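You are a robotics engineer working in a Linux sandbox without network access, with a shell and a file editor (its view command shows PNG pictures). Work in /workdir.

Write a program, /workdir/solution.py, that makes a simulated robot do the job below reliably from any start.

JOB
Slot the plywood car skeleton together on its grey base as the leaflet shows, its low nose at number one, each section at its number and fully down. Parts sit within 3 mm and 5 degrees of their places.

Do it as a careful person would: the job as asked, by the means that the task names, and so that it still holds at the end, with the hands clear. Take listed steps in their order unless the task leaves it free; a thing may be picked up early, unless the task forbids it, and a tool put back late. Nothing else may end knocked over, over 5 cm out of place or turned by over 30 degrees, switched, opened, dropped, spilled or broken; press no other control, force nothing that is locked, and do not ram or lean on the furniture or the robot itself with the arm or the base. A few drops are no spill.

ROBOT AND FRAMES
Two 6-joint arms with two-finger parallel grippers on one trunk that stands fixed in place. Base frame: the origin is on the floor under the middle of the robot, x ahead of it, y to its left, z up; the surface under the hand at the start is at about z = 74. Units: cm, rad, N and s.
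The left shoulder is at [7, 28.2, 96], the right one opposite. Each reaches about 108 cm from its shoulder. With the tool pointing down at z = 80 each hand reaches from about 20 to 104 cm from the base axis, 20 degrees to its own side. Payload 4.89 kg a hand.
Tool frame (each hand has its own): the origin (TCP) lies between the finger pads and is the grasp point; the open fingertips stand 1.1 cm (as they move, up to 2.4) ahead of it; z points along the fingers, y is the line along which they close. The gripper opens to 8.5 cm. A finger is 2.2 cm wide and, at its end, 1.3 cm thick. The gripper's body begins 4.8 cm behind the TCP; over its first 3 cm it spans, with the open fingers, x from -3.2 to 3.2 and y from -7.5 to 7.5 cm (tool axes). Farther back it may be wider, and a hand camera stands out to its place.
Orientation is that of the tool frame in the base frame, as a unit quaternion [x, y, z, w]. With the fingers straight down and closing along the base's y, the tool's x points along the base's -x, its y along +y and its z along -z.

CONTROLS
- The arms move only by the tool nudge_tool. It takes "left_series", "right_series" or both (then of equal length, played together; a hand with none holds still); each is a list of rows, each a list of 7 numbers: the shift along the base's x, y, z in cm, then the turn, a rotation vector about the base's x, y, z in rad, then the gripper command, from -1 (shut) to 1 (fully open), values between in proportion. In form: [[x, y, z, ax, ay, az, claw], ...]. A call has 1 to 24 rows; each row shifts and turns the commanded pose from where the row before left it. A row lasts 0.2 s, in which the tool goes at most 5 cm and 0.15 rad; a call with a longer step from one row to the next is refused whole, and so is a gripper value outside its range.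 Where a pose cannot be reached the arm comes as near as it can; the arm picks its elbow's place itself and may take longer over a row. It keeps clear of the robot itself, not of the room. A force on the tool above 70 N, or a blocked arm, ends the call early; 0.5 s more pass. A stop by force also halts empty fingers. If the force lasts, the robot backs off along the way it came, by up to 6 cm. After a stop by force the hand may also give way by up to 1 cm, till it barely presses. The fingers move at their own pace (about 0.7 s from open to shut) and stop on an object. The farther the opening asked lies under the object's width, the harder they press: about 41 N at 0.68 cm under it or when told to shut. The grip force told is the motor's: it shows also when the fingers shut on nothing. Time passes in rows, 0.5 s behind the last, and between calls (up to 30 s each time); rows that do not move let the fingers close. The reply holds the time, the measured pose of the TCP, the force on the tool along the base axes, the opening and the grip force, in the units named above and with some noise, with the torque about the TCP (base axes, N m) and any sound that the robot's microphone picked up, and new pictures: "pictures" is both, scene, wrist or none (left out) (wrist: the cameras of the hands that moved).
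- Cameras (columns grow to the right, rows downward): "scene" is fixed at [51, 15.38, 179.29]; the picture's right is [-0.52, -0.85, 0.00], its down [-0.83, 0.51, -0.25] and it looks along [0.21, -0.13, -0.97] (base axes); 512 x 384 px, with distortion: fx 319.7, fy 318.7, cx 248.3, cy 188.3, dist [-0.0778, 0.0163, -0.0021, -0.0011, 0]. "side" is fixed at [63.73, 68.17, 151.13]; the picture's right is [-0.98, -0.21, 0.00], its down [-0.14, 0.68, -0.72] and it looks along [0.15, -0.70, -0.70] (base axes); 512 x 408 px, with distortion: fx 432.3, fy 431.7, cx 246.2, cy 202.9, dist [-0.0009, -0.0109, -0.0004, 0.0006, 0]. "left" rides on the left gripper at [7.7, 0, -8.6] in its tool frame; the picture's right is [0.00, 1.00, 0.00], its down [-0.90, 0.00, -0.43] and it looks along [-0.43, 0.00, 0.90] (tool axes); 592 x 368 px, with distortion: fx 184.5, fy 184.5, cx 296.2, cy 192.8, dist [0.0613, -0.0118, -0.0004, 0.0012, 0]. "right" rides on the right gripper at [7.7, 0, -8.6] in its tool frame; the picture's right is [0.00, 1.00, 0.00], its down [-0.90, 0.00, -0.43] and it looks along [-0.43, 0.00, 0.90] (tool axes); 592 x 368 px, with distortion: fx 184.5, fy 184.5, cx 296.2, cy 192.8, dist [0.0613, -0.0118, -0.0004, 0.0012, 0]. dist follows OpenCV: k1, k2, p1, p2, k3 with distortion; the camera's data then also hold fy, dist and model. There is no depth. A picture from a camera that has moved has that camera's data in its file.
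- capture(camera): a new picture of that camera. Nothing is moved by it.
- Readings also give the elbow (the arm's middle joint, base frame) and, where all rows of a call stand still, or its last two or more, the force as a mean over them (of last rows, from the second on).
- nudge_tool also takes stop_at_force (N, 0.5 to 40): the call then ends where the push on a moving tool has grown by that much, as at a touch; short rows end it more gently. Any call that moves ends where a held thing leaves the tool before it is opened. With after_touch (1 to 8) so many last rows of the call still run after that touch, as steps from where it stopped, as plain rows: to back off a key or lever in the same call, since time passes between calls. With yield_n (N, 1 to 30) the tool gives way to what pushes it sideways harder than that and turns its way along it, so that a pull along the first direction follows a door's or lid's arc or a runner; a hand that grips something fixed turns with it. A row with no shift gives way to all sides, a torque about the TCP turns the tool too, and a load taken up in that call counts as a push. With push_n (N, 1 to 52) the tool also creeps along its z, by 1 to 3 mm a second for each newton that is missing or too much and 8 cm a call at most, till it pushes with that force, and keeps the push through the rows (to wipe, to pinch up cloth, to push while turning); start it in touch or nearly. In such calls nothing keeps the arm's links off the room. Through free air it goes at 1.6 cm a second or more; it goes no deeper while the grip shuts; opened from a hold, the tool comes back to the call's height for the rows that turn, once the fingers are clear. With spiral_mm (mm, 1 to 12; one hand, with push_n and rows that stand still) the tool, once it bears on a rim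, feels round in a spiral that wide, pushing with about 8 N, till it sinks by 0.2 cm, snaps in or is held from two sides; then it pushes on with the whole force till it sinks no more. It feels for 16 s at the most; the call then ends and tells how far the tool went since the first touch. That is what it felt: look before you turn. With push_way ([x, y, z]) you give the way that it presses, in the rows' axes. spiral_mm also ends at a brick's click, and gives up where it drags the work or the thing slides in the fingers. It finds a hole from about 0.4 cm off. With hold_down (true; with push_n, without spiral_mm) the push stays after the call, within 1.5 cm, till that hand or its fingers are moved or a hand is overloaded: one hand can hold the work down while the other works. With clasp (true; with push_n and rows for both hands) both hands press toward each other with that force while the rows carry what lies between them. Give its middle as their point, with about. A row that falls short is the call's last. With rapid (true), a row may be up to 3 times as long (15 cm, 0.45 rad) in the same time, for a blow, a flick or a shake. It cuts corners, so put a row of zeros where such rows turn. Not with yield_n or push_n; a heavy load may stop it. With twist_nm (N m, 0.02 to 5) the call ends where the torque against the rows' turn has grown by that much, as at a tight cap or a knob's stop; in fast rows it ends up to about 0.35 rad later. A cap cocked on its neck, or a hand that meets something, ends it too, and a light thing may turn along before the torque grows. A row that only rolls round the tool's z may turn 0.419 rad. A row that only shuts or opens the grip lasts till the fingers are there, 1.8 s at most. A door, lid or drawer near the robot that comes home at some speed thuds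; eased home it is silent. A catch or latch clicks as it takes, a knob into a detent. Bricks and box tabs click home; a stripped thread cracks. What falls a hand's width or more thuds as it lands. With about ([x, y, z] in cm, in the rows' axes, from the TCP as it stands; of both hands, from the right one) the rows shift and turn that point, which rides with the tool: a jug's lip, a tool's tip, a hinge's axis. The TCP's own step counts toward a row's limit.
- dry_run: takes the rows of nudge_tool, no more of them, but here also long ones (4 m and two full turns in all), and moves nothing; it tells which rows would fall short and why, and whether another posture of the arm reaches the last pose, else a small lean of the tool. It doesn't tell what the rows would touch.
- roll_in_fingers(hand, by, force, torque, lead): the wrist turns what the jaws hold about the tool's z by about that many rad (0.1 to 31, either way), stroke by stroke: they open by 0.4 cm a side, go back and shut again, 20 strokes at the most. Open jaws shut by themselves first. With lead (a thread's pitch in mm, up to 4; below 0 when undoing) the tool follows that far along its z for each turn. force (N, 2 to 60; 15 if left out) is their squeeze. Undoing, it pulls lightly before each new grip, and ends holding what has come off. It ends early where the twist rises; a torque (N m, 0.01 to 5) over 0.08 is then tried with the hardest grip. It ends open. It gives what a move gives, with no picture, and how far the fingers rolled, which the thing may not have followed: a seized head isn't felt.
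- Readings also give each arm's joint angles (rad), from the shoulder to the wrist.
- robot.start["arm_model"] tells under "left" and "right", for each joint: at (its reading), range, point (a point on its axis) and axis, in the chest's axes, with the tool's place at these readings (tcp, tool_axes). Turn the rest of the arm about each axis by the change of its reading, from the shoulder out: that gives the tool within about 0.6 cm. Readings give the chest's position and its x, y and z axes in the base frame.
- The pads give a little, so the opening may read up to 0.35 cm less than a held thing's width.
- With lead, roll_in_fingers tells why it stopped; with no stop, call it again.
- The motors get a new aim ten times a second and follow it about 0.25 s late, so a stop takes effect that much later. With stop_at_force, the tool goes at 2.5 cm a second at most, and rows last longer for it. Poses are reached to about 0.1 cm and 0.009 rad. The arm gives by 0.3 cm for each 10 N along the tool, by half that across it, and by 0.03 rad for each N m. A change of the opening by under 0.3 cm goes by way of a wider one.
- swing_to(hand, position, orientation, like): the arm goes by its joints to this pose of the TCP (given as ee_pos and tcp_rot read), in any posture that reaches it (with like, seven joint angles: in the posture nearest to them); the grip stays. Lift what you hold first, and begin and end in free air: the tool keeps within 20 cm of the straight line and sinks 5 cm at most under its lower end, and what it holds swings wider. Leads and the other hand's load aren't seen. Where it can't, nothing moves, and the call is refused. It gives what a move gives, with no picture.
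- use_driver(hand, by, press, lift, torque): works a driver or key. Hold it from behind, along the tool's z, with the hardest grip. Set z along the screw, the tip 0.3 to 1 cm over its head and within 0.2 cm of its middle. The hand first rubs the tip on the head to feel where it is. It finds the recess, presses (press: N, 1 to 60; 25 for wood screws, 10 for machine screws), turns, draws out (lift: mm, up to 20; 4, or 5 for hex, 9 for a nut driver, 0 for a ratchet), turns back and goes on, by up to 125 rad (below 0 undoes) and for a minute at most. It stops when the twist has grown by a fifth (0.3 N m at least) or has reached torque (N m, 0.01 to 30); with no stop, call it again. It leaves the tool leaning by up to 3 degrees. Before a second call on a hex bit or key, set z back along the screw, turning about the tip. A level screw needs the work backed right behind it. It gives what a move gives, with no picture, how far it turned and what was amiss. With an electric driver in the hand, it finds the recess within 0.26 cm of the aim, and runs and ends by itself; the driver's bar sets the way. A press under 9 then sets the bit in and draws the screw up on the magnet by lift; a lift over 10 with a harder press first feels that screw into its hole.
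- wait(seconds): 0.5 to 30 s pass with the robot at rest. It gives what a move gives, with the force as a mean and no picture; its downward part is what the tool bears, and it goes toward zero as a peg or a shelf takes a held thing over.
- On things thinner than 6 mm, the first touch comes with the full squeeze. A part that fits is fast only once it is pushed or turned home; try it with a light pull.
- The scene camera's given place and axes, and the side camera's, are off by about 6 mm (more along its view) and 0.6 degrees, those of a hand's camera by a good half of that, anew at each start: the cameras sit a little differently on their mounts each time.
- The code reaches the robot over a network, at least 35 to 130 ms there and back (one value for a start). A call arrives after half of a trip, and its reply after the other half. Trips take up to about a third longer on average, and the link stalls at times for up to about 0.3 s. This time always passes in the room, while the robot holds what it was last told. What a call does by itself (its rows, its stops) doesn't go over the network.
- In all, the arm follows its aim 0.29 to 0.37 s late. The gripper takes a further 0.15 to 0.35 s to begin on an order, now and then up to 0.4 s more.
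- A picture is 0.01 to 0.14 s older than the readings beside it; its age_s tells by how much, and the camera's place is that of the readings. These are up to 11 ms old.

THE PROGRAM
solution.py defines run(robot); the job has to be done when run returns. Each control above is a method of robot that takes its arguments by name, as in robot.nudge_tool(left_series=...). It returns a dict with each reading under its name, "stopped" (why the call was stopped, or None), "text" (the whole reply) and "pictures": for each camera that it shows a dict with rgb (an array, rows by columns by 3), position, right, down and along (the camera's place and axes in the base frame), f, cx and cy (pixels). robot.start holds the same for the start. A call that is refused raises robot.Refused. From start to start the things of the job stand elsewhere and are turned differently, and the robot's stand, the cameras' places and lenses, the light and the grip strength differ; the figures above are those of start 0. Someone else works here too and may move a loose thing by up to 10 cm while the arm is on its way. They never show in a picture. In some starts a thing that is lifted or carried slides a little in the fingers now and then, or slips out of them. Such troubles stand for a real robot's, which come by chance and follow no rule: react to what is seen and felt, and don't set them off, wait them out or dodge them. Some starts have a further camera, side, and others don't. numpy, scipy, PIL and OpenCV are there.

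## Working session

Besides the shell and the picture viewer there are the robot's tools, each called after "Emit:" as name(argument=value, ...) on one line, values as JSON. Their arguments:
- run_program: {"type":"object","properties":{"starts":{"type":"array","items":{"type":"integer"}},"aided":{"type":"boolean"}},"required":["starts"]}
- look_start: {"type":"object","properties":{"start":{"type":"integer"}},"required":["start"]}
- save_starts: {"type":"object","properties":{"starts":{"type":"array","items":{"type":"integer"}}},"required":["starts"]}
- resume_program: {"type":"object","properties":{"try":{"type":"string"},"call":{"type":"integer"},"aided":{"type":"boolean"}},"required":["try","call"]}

Start 0 reads:
time: 0.0
left_ee_pos: [55.87, 32.23, 107.76]
left_tcp_rot: [0.0, 1.0, 0.0, 0.0]
left_wrist_force: [-0.9, -0.6, 0.2]
left_ft_torque: [0.02, 0.01, 0.01]
left_opening: 8.54
left_grip_force: 0.1
left_joint angles: [-0.073, 0.009, 0.0, 1.73, 1.738, 1.571, -0.075]
left_elbow: [6.53, 41.34, 138.56]
right_ee_pos: [58.15, -17.55, 100.69]
right_tcp_rot: [0.0, 1.0, 0.0, 0.0]
right_wrist_force: [0.1, -1.0, -0.1]
right_ft_torque: [0.01, 0.02, 0.01]
right_opening: 8.53
right_grip_force: 0.1
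right_joint angles: [0.204, 0.211, 0.0, 1.688, 1.899, 1.571, 0.204]
right_elbow: [14.9, -39.47, 137.58]
chest position: [-0.0, -0.0, 95.99]
chest axes: [[1.0, -0.0004, 0.0], [0.0004, 1.0, 0.0], [0.0, 0.0, 1.0]]
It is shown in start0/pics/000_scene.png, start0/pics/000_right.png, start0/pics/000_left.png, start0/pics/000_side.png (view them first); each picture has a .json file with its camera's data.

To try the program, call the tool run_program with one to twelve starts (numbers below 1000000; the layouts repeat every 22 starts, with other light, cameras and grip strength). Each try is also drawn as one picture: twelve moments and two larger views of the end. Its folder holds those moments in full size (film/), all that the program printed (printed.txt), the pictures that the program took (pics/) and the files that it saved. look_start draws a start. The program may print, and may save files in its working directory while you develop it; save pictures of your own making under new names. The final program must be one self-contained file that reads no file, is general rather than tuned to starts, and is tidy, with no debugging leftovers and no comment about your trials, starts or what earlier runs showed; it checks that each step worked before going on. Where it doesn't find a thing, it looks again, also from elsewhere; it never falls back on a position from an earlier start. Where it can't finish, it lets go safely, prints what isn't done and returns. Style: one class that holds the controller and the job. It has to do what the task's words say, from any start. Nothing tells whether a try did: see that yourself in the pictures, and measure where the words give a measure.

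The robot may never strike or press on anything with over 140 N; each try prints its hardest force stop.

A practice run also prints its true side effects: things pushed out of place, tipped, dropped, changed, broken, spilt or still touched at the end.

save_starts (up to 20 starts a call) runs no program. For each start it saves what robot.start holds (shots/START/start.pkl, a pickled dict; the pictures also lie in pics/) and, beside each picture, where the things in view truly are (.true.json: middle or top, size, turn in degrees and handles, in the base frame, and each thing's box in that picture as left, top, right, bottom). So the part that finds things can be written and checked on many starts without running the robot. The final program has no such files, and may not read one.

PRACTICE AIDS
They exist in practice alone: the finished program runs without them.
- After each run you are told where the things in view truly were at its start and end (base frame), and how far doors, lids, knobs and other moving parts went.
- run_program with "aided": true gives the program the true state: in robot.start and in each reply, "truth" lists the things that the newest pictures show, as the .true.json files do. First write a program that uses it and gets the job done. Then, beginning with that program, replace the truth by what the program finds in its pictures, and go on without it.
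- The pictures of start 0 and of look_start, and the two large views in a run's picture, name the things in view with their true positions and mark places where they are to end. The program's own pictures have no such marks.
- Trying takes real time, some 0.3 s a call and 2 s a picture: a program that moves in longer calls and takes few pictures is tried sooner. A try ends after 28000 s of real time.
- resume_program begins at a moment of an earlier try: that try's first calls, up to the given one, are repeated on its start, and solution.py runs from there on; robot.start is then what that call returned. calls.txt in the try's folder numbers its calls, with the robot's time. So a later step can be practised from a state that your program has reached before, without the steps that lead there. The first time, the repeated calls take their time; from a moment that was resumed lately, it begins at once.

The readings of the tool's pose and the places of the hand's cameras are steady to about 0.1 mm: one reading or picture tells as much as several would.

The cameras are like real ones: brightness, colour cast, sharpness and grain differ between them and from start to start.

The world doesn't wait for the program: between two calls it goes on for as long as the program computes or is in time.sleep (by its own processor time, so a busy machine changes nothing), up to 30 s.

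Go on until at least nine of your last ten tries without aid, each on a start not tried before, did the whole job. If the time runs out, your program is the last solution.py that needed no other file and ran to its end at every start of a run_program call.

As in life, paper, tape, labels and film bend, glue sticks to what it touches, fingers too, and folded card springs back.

```bash
cd /workdir; ls -laR . | head -50; cat start0/pics/*.json; nproc; free -g; python3 -c "import numpy, scipy, cv2, PIL, sys; print(sys.version, numpy.__version__, scipy.__version__, cv2.__version__, PIL.__version__)"
```

```text
.:
total 16
drwxr-xr-x  4 agent agent 4096 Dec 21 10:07 .
drwxr-xr-x 22 root  root  4096 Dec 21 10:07 ..
drwxr-xr-x  2 agent agent 4096 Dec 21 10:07 pics
drwxr-xr-x  3 agent agent 4096 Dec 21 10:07 start0

./pics:
total 8
drwxr-xr-x 2 agent agent 4096 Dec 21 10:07 .
drwxr-xr-x 4 agent agent 4096 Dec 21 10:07 ..

./start0:
total 12
drwxr-xr-x 3 agent agent 4096 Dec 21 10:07 .
drwxr-xr-x 4 agent agent 4096 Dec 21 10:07 ..
drwxr-xr-x 2 agent agent 4096 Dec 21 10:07 pics

./start0/pics:
total 1216
drwxr-xr-x 2 agent agent   4096 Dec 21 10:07 .
drwxr-xr-x 3 agent agent   4096 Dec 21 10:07 ..
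-rw-r--r-- 1 agent agent    271 Jan  1  1970 000_left.json
-rw-r--r-- 1 agent agent 280834 Jan  1  1970 000_left.png
-rw-r--r-- 1 agent agent    271 Jan  1  1970 000_right.json
-rw-r--r-- 1 agent agent 298809 Jan  1  1970 000_right.png
-rw-r--r-- 1 agent agent    276 Jan  1  1970 000_scene.json
-rw-r--r-- 1 agent agent 313810 Jan  1  1970 000_scene.png
-rw-r--r-- 1 agent agent    275 Jan  1  1970 000_side.json
-rw-r--r-- 1 agent agent 319726 Jan  1  1970 000_side.png
{"position": [48.22, 32.22, 116.39], "right": [0.0008, 1.0, 0.0007], "down": [0.9029, -0.001, 0.4299], "along": [0.4299, 0.0003, -0.9029], "f": 184.5, "cx": 296.2, "cy": 192.8, "fy": 184.5, "dist": [0.0613, -0.0118, -0.0004, 0.0012, 0], "model": "radial", "age_s": 0.106}{"position": [50.5, -17.56, 109.31], "right": [0.0005, 1.0, 0.002], "down": [0.9031, -0.0012, 0.4297], "along": [0.4297, 0.0016, -0.9031], "f": 184.5, "cx": 296.2, "cy": 192.8, "fy": 184.5, "dist": [0.0613, -0.0118, -0.0004, 0.0012, 0], "model": "radial", "age_s": 0.129}{"position": [51.0, 15.38, 179.29], "right": [-0.5225, -0.8526, 0.0], "down": [-0.8264, 0.5064, -0.2462], "along": [0.2099, -0.1287, -0.9692], "f": 319.7, "cx": 248.3, "cy": 188.3, "fy": 318.7, "dist": [-0.0778, 0.0163, -0.0021, -0.0011, 0], "model": "radial", "age_s": 0.101}{"position": [63.73, 68.17, 151.13], "right": [-0.9787, -0.2052, 0.0], "down": [-0.143, 0.682, -0.7172], "along": [0.1472, -0.7019, -0.6969], "f": 432.3, "cx": 246.2, "cy": 202.9, "fy": 431.7, "dist": [-0.0009, -0.0109, -0.0004, 0.0006, 0], "model": "radial", "age_s": 0.125}2
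               total        used        free      shared  buff/cache   available
Mem:               3           0           3           0           0           3
Swap:              0           0           0
3.13.15 (main, Aug  5 2026, 12:25:43) [GCC 15.3.0] 2.3.5 1.16.1 4.12.0 12.3.0
```

View /workdir/start0/pics/000_scene.png

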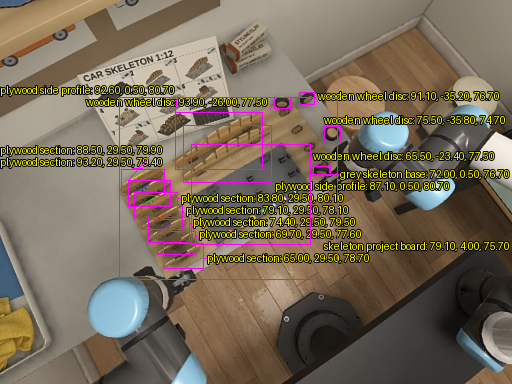

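View /workdir/start0/pics/000_right.png

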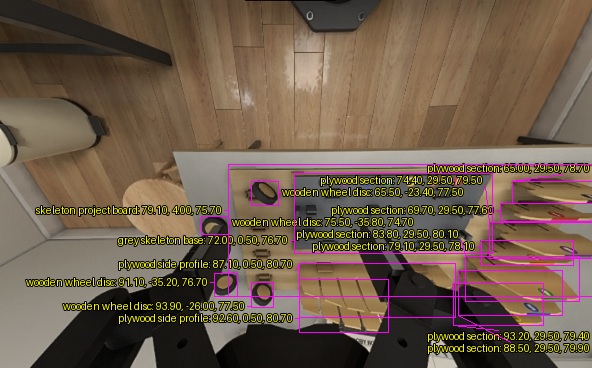

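View /workdir/start0/pics/000_left.png

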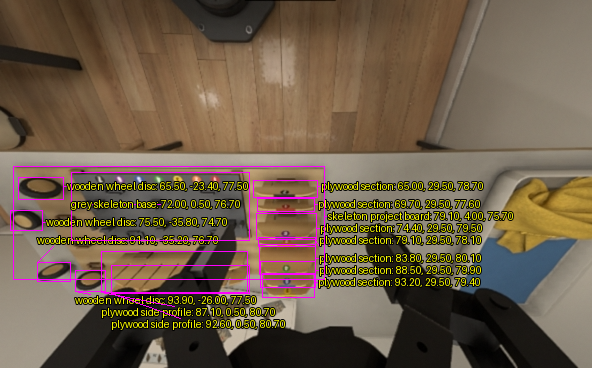

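View /workdir/start0/pics/000_side.png

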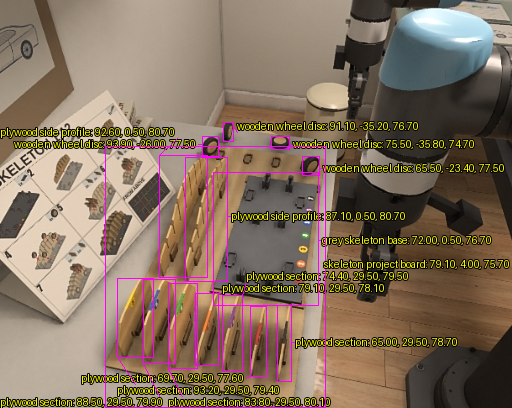

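Emit:
save_starts(starts=[0,1,2,3,4,5,6,7,8,9,10,11,12,13,14,15,16,17,18,19])

```text
shots/0: start.pkl, pics/000_scene.true.json, pics/000_right.true.json, pics/000_left.true.json, pics/000_side.true.json
shots/1: start.pkl, pics/000_scene.true.json, pics/000_right.true.json, pics/000_left.true.json, pics/000_side.true.json
shots/2: start.pkl, pics/000_scene.true.json, pics/000_right.true.json, pics/000_left.true.json, pics/000_side.true.json
shots/3: start.pkl, pics/000_scene.true.json, pics/000_right.true.json, pics/000_left.true.json, pics/000_side.true.json
shots/4: start.pkl, pics/000_scene.true.json, pics/000_right.true.json, pics/000_left.true.json, pics/000_side.true.json
shots/5: start.pkl, pics/000_scene.true.json, pics/000_right.true.json, pics/000_left.true.json, pics/000_side.true.json
shots/6: start.pkl, pics/000_scene.true.json, pics/000_right.true.json, pics/000_left.true.json, pics/000_side.true.json
shots/7: start.pkl, pics/000_scene.true.json, pics/000_right.true.json, pics/000_left.true.json, pics/000_side.true.json
shots/8: start.pkl, pics/000_scene.true.json, pics/000_right.true.json, pics/000_left.true.json, pics/000_side.true.json
shots/9: start.pkl, pics/000_scene.true.json, pics/000_right.true.json, pics/000_left.true.json, pics/000_side.true.json
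shots/10: start.pkl, pics/000_scene.true.json, pics/000_right.true.json, pics/000_left.true.json, pics/000_side.true.json
shots/11: start.pkl, pics/000_scene.true.json, pics/000_right.true.json, pics/000_left.true.json, pics/000_side.true.json
shots/12: start.pkl, pics/000_scene.true.json, pics/000_right.true.json, pics/000_left.true.json, pics/000_side.true.json
shots/13: start.pkl, pics/000_scene.true.json, pics/000_right.true.json, pics/000_left.true.json, pics/000_side.true.json
shots/14: start.pkl, pics/000_scene.true.json, pics/000_right.true.json, pics/000_left.true.json, pics/000_side.true.json
shots/15: start.pkl, pics/000_scene.true.json, pics/000_right.true.json, pics/000_left.true.json, pics/000_side.true.json
shots/16: start.pkl, pics/000_scene.true.json, pics/000_right.true.json, pics/000_left.true.json, pics/000_side.true.json
shots/17: start.pkl, pics/000_scene.true.json, pics/000_right.true.json, pics/000_left.true.json, pics/000_side.true.json
shots/18: start.pkl, pics/000_scene.true.json, pics/000_right.true.json, pics/000_left.true.json, pics/000_side.true.json
shots/19: start.pkl, pics/000_scene.true.json, pics/000_right.true.json, pics/000_left.true.json, pics/000_side.true.json
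```

```bash
cd /workdir; ls -R shots/0; cat shots/0/pics/000_scene.true.json; python3 -c "
import pickle
d=pickle.load(open('shots/0/start.pkl','rb'))
for k,v in d.items():
    if k=='pictures':
        for c,p in v.items(): print(c,{a:(b.shape if hasattr(b,'shape') and b.ndim>1 else b) for a,b in p.items()})
    else: print(k,':',v)
"
```

```text
shots/0:
pics
start.pkl

shots/0/pics:
000_left.json
000_left.png
000_left.true.json
000_right.json
000_right.png
000_right.true.json
000_scene.json
000_scene.png
000_scene.true.json
000_side.json
000_side.png
000_side.true.json
{"time_s": 0.0, "things": [{"name": "wooden wheel disc", "centre": [65.5, -23.4, 77.5], "size": [5.4, 1.4, 5.4], "yaw": -131.0, "tilt": 12, "foot_top_z": [74.3, 80.7], "box": [313, 166, 330, 175]}, {"name": "wooden wheel disc", "centre": [75.5, -35.8, 74.7], "size": [5.4, 1.4, 5.4], "yaw": 178.0, "tilt": 90, "foot_top_z": [74.0, 75.4], "box": [324, 126, 340, 141]}, {"name": "wooden wheel disc", "centre": [93.9, -26.0, 77.5], "size": [5.4, 1.4, 5.4], "yaw": 57.0, "tilt": 13, "foot_top_z": [74.3, 80.7], "box": [274, 97, 290, 108]}, {"name": "wooden wheel disc", "centre": [91.1, -35.2, 76.7], "size": [5.4, 1.4, 5.4], "yaw": 86.0, "tilt": 0, "foot_top_z": [74.0, 79.4], "box": [299, 92, 314, 104]}, {"name": "plywood side profile", "centre": [87.1, 0.5, 80.7], "size": [34.0, 0.4, 11.8], "yaw": -90.0, "tilt": 0, "foot_top_z": [74.8, 86.6], "box": [183, 125, 271, 182]}, {"name": "plywood side profile", "centre": [92.6, 0.5, 80.7], "size": [34.0, 0.4, 11.8], "yaw": -90.0, "tilt": 0, "foot_top_z": [74.8, 86.6], "box": [175, 112, 262, 169]}, {"name": "plywood section", "centre": [69.7, 29.5, 77.6], "size": [13.4, 0.4, 5.6], "yaw": -90.0, "tilt": 0, "foot_top_z": [74.8, 80.4], "box": [157, 231, 195, 254]}, {"name":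 "plywood section", "centre": [79.1, 29.5, 78.1], "size": [14.2, 0.4, 6.6], "yaw": -90.0, "tilt": 0, "foot_top_z": [74.8, 81.4], "box": [141, 205, 182, 229]}, {"name": "plywood section", "centre": [93.2, 29.5, 79.4], "size": [14.4, 0.4, 9.3], "yaw": -90.0, "tilt": 0, "foot_top_z": [74.8, 84.1], "box": [121, 169, 164, 195]}, {"name": "plywood section", "centre": [83.8, 29.5, 80.1], "size": [14.6, 0.4, 10.6], "yaw": -90.0, "tilt": 0, "foot_top_z": [74.8, 85.4], "box": [134, 192, 177, 219]}, {"name": "plywood section", "centre": [88.5, 29.5, 79.9], "size": [14.4, 0.4, 10.3], "yaw": -90.0, "tilt": 0, "foot_top_z": [74.8, 85.1], "box": [128, 180, 170, 206]}, {"name": "plywood section", "centre": [74.4, 29.5, 79.5], "size": [14.2, 0.4, 9.5], "yaw": -90.0, "tilt": 0, "foot_top_z": [74.8, 84.3], "box": [148, 217, 189, 242]}, {"name": "plywood section", "centre": [65.0, 29.5, 78.7], "size": [13.6, 0.4, 7.8], "yaw": -90.0, "tilt": 0, "foot_top_z": [74.8, 82.6], "box": [163, 243, 203, 268]}, {"name": "grey skeleton base", "centre": [72.0, 0.5, 76.7], "size": [36.4, 18.2, 3.8], "yaw": -90.0, "tilt": 0, "foot_top_z": [74.8, 78.6], "box": [191, 144, 310, 244]}, {"name": "skeleton project board", "centre": [79.1, 4.0, 75.7], "size": [69.0, 34.5, 3.4], "yaw": -90.0, "tilt": 0, "foot_top_z": [74.0, 77.4], "box": [119, 97, 337, 279]}]}stopped : None
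text : time: 0.0
left_ee_pos: [55.87, 32.23, 107.76]
left_tcp_rot: [0.0, 1.0, 0.0, 0.0]
left_wrist_force: [-0.9, -0.6, 0.2]
left_ft_torque: [0.02, 0.01, 0.01]
left_opening: 8.54
left_grip_force: 0.1
left_joint angles: [-0.073, 0.009, 0.0, 1.73, 1.738, 1.571, -0.075]
left_elbow: [6.53, 41.34, 138.56]
right_ee_pos: [58.15, -17.55, 100.69]
right_tcp_rot: [0.0, 1.0, 0.0, 0.0]
right_wrist_force: [0.1, -1.0, -0.1]
right_ft_torque: [0.01, 0.02, 0.01]
right_opening: 8.53
right_grip_force: 0.1
right_joint angles: [0.204, 0.211, 0.0, 1.688, 1.899, 1.571, 0.204]
right_elbow: [14.9, -39.47, 137.58]
chest position: [-0.0, -0.0, 95.99]
chest axes: [[1.0, -0.0004, 0.0], [0.0004, 1.0, 0.0], [0.0, 0.0, 1.0]]
time : 0.0
left_ee_pos : [55.87, 32.23, 107.76]
left_tcp_rot : [0.0, 1.0, 0.0, 0.0]
left_wrist_force : [-0.9, -0.6, 0.2]
left_ft_torque : [0.02, 0.01, 0.01]
left_opening : 8.54
left_grip_force : 0.1
left_joint angles : [-0.073, 0.009, 0.0, 1.73, 1.738, 1.571, -0.075]
left_elbow : [6.53, 41.34, 138.56]
right_ee_pos : [58.15, -17.55, 100.69]
right_tcp_rot : [0.0, 1.0, 0.0, 0.0]
right_wrist_force : [0.1, -1.0, -0.1]
right_ft_torque : [0.01, 0.02, 0.01]
right_opening : 8.53
right_grip_force : 0.1
right_joint angles : [0.204, 0.211, 0.0, 1.688, 1.899, 1.571, 0.204]
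right_elbow : [14.9, -39.47, 137.58]
chest position : [-0.0, -0.0, 95.99]
chest axes : [[1.0, -0.0004, 0.0], [0.0004, 1.0, 0.0], [0.0, 0.0, 1.0]]
scene {'position': array([ 51.  ,  15.38, 179.29]), 'right': array([-0.5225, -0.8526,  0.    ]), 'down': array([-0.8264,  0.5064, -0.2462]), 'along': array([ 0.2099, -0.1287, -0.9692]), 'f': 319.7, 'cx': 248.3, 'cy': 188.3, 'fy': 318.7, 'dist': array([-0.0778,  0.0163, -0.0021, -0.0011,  0.    ]), 'model': 'radial', 'age_s': 0.101, 'rgb': (384, 512, 3)}
right {'position': array([ 50.5 , -17.56, 109.31]), 'right': array([5.e-04, 1.e+00, 2.e-03]), 'down': array([ 0.9031, -0.0012,  0.4297]), 'along': array([ 0.4297,  0.0016, -0.9031]), 'f': 184.5, 'cx': 296.2, 'cy': 192.8, 'fy': 184.5, 'dist': array([ 0.0613, -0.0118, -0.0004,  0.0012,  0.    ]), 'model': 'radial', 'age_s': 0.129, 'rgb': (368, 592, 3)}
left {'position': array([ 48.22,  32.22, 116.39]), 'right': array([8.e-04, 1.e+00, 7.e-04]), 'down': array([ 0.9029, -0.001 ,  0.4299]), 'along': array([ 4.299e-01,  3.000e-04, -9.029e-01]), 'f': 184.5, 'cx': 296.2, 'cy': 192.8, 'fy': 184.5, 'dist': array([ 0.0613, -0.0118, -0.0004,  0.0012,  0.    ]), 'model': 'radial', 'age_s': 0.106, 'rgb': (368, 592, 3)}
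side {'position': array([ 63.73,  68.17, 151.13]), 'right': array([-0.9787, -0.2052,  0.    ]), 'down': array([-0.143 ,  0.682 , -0.7172]), 'along': array([ 0.1472, -0.7019, -0.6969]), 'f': 432.3, 'cx': 246.2, 'cy': 202.9, 'fy': 431.7, 'dist': array([-0.0009, -0.0109, -0.0004,  0.0006,  0.    ]), 'model': 'radial', 'age_s': 0.125, 'rgb': (408, 512, 3)}
arm_model : {'left': {'at': [-0.07418, 0.00838, 0.0, 1.73049, 1.73887, 1.5708, -0.07453], 'range': [[-2.96706, 2.96706], [-1.65806, 1.95477], [0.0, 0.0], [0.03491, 2.86234], [-1.15192, 4.76475], [-2.96706, 2.96706], [-3.05433, 3.05433]], 'point': [[6.0, 42.0, 0.0], [7.02, 28.24, 0.0], [7.02, 28.24, 0.0], [6.41, 41.33, 42.5], [44.95, 44.19, 35.94], [45.89, 31.53, 35.94], [55.86, 32.27, 25.94]], 'axis': [[0.0, 0.0, -1.0], [-0.0741, 0.9973, 0.0], [0.0, 0.0, 0.0], [-0.0741, 0.9973, 0.0], [0.0741, -0.9973, 0.0], [0.9973, 0.0741, 0.0], [0.0, 0.0001, 1.0]], 'slides': [False, False, False, False, False, False, False], 'tcp': [55.86, 32.26, 11.74], 'tool_axes': [[-1.0, 0.0004, 0.0], [0.0004, 1.0, -0.0001], [0.0, -0.0001, -1.0]]}, 'right': {'at': [0.20368, 0.21171, 0.0, 1.68773, 1.89927, 1.56992, 0.20385], 'range': [[-2.96706, 2.96706], [-1.65806, 1.95477], [0.0, 0.0], [0.03491, 2.86234], [-1.15192, 4.76475], [-2.96706, 2.96706], [-3.05433, 3.05433]], 'point': [[6.0, -42.0, 0.0], [3.21, -28.49, 0.0], [3.21, -28.49, 0.0], [14.61, -39.51, 41.55], [50.94, -32.0, 28.9], [48.37, -19.57, 28.9], [58.16, -17.54, 18.9]], 'axis': [[0.0, 0.0, 1.0], [-0.2022, 0.9793, 0.0], [0.0, 0.0, 0.0], [-0.2022, 0.9793, 0.0], [0.2022, -0.9793, 0.0], [-0.9793, -0.2022, 0.0002], [-0.0004, 0.0008, -1.0]], 'slides': [False, False, False, False, False, False, False], 'tcp': [58.16, -17.53, 4.69], 'tool_axes': [[-1.0, 0.0001, 0.0004], [0.0001, 1.0, 0.0008], [-0.0004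, 0.0008, -1.0]]}}
```

```bash
cd /workdir; mkdir -p w; cat > w/up.py <<'E'
import sys,cv2
# usage: up.py in out scale [x0 y0 x1 y1]
im=cv2.imread(sys.argv[1]); s=float(sys.argv[3])
if len(sys.argv)>4:
    x0,y0,x1,y1=map(int,sys.argv[4:8]); im=im[y0:y1,x0:x1]
cv2.imwrite(sys.argv[2],cv2.resize(im,None,fx=s,fy=s,interpolation=cv2.INTER_CUBIC))
E
python3 w/up.py shots/0/pics/000_scene.png w/a.png 4 60 20 360 300
python3 w/up.py shots/0/pics/000_side.png w/b.png 3.5 0 80 360 408
python3 - <<'E'
import json,glob
for s in range(20):
    import pickle
    d=pickle.load(open(f'/workdir/shots/{s}/start.pkl','rb'))
    t=json.load(open(f'/workdir/shots/{s}/pics/000_scene.true.json'))['things']
    print(s,list(d['pictures']),d['left_ee_pos'],d['right_ee_pos'],d['chest position'], d['pictures']['scene']['position'])
    for x in t:
        if 'wheel' in x['name']: continue
        print('    ',x['name'],x['centre'],x['size'],x['yaw'],x['tilt'],x['foot_top_z'])
    if s>3: break
E
```

```text
0 ['scene', 'right', 'left', 'side'] [55.87, 32.23, 107.76] [58.15, -17.55, 100.69] [-0.0, -0.0, 95.99] [ 51.    15.38 179.29]
     plywood side profile [87.1, 0.5, 80.7] [34.0, 0.4, 11.8] -90.0 0 [74.8, 86.6]
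     plywood side profile [92.6, 0.5, 80.7] [34.0, 0.4, 11.8] -90.0 0 [74.8, 86.6]
     plywood section [69.7, 29.5, 77.6] [13.4, 0.4, 5.6] -90.0 0 [74.8, 80.4]
     plywood section [79.1, 29.5, 78.1] [14.2, 0.4, 6.6] -90.0 0 [74.8, 81.4]
     plywood section [93.2, 29.5, 79.4] [14.4, 0.4, 9.3] -90.0 0 [74.8, 84.1]
     plywood section [83.8, 29.5, 80.1] [14.6, 0.4, 10.6] -90.0 0 [74.8, 85.4]
     plywood section [88.5, 29.5, 79.9] [14.4, 0.4, 10.3] -90.0 0 [74.8, 85.1]
     plywood section [74.4, 29.5, 79.5] [14.2, 0.4, 9.5] -90.0 0 [74.8, 84.3]
     plywood section [65.0, 29.5, 78.7] [13.6, 0.4, 7.8] -90.0 0 [74.8, 82.6]
     grey skeleton base [72.0, 0.5, 76.7] [36.4, 18.2, 3.8] -90.0 0 [74.8, 78.6]
     skeleton project board [79.1, 4.0, 75.7] [69.0, 34.5, 3.4] -90.0 0 [74.0, 77.4]
1 ['scene', 'right', 'left', 'side'] [54.55, 25.64, 109.13] [62.34, -25.75, 102.17] [-0.02, 0.01, 96.0] [ 67.53  -8.48 180.57]
     plywood side profile [92.1, -4.5, 80.7] [34.0, 0.4, 11.8] -90.0 0 [74.8, 86.6]
     plywood side profile [97.6, -4.5, 80.7] [34.0, 0.4, 11.8] -90.0 0 [74.8, 86.6]
     plywood section [74.7, 24.5, 77.6] [13.4, 0.4, 5.6] -90.0 0 [74.8, 80.4]
     plywood section [84.1, 24.5, 78.1] [14.2, 0.4, 6.6] -90.0 0 [74.8, 81.4]
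     plywood section [98.2, 24.5, 79.4] [14.4, 0.4, 9.3] -90.0 0 [74.8, 84.1]
     plywood section [88.8, 24.5, 80.1] [14.6, 0.4, 10.6] -90.0 0 [74.8, 85.4]
     plywood section [93.5, 24.5, 79.9] [14.4, 0.4, 10.3] -90.0 0 [74.8, 85.1]
     plywood section [79.4, 24.5, 79.5] [14.2, 0.4, 9.5] -90.0 0 [74.8, 84.3]
     plywood section [70.0, 24.5, 78.7] [13.6, 0.4, 7.8] -90.0 0 [74.8, 82.6]
     grey skeleton base [77.0, -4.5, 76.7] [36.4, 18.2, 3.8] -90.0 0 [74.8, 78.6]
     skeleton project board [84.1, -1.0, 75.7] [69.0, 34.5, 3.4] -90.0 0 [74.0, 77.4]
2 ['scene', 'right', 'left', 'side'] [66.37, 33.14, 102.54] [62.93, -24.27, 99.08] [-0.0, 0.01, 95.99] [ 55.59 -31.57 180.15]
     plywood side profile [87.1, 0.5, 80.7] [34.0, 0.4, 11.8] -90.0 0 [74.8, 86.6]
     plywood side profile [92.6, 0.5, 80.7] [34.0, 0.4, 11.8] -90.0 0 [74.8, 86.6]
     plywood section [69.7, 29.5, 77.6] [13.4, 0.4, 5.6] -90.0 0 [74.8, 80.4]
     plywood section [79.1, 29.5, 78.1] [14.2, 0.4, 6.6] -90.0 0 [74.8, 81.4]
     plywood section [93.2, 29.5, 79.4] [14.4, 0.4, 9.3] -90.0 0 [74.8, 84.1]
     plywood section [83.8, 29.5, 80.1] [14.6, 0.4, 10.6] -90.0 0 [74.8, 85.4]
     plywood section [88.5, 29.5, 79.9] [14.4, 0.4, 10.3] -90.0 0 [74.8, 85.1]
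     plywood section [74.4, 29.5, 79.5] [14.2, 0.4, 9.5] -90.0 0 [74.8, 84.3]
     plywood section [65.0, 29.5, 78.7] [13.6, 0.4, 7.8] -90.0 0 [74.8, 82.6]
     grey skeleton base [72.0, 0.5, 76.7] [36.4, 18.2, 3.8] -90.0 0 [74.8, 78.6]
     skeleton project board [79.1, 4.0, 75.7] [69.0, 34.5, 3.4] -90.0 0 [74.0, 77.4]
3 ['scene', 'right', 'left', 'side'] [69.43, 28.84, 99.23] [59.33, -35.32, 106.2] [0.01, 0.01, 96.0] [ 52.44 -39.94 180.63]
     plywood side profile [87.1, -9.5, 80.7] [34.0, 0.4, 11.8] -90.0 0 [74.8, 86.6]
     plywood side profile [92.6, -9.5, 80.7] [34.0, 0.4, 11.8] -90.0 0 [74.8, 86.6]
     plywood section [69.7, 19.5, 77.6] [13.4, 0.4, 5.6] -90.0 0 [74.8, 80.4]
     plywood section [79.1, 19.5, 78.1] [14.2, 0.4, 6.6] -90.0 0 [74.8, 81.4]
     plywood section [93.2, 19.5, 79.4] [14.4, 0.4, 9.3] -90.0 0 [74.8, 84.1]
     plywood section [83.8, 19.5, 80.1] [14.6, 0.4, 10.6] -90.0 0 [74.8, 85.4]
     plywood section [88.5, 19.5, 79.9] [14.4, 0.4, 10.3] -90.0 0 [74.8, 85.1]
     plywood section [74.4, 19.5, 79.5] [14.2, 0.4, 9.5] -90.0 0 [74.8, 84.3]
     plywood section [65.0, 19.5, 78.7] [13.6, 0.4, 7.8] -90.0 0 [74.8, 82.6]
     grey skeleton base [72.0, -9.5, 76.7] [36.4, 18.2, 3.8] -90.0 0 [74.8, 78.6]
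     skeleton project board [79.1, -6.0, 75.7] [69.0, 34.5, 3.4] -90.0 0 [74.0, 77.4]
4 ['scene', 'right', 'left', 'side'] [61.55, 44.02, 106.13] [55.3, -8.92, 109.34] [0.0, -0.01, 95.99] [ 62.74  18.02 178.88]
     plywood side profile [87.1, 10.5, 80.7] [34.0, 0.4, 11.8] -90.0 0 [74.8, 86.6]
     plywood side profile [92.6, 10.5, 80.7] [34.0, 0.4, 11.8] -90.0 0 [74.8, 86.6]
     plywood section [69.7, 39.5, 77.6] [13.4, 0.4, 5.6] -90.0 0 [74.8, 80.4]
     plywood section [79.1, 39.5, 78.1] [14.2, 0.4, 6.6] -90.0 0 [74.8, 81.4]
     plywood section [93.2, 39.5, 79.4] [14.4, 0.4, 9.3] -90.0 0 [74.8, 84.1]
     plywood section [83.8, 39.5, 80.1] [14.6, 0.4, 10.6] -90.0 0 [74.8, 85.4]
     plywood section [88.5, 39.5, 79.9] [14.4, 0.4, 10.3] -90.0 0 [74.8, 85.1]
     plywood section [74.4, 39.5, 79.5] [14.2, 0.4, 9.5] -90.0 0 [74.8, 84.3]
     plywood section [65.0, 39.5, 78.7] [13.6, 0.4, 7.8] -90.0 0 [74.8, 82.6]
     grey skeleton base [72.0, 10.5, 76.7] [36.4, 18.2, 3.8] -90.0 0 [74.8, 78.6]
```

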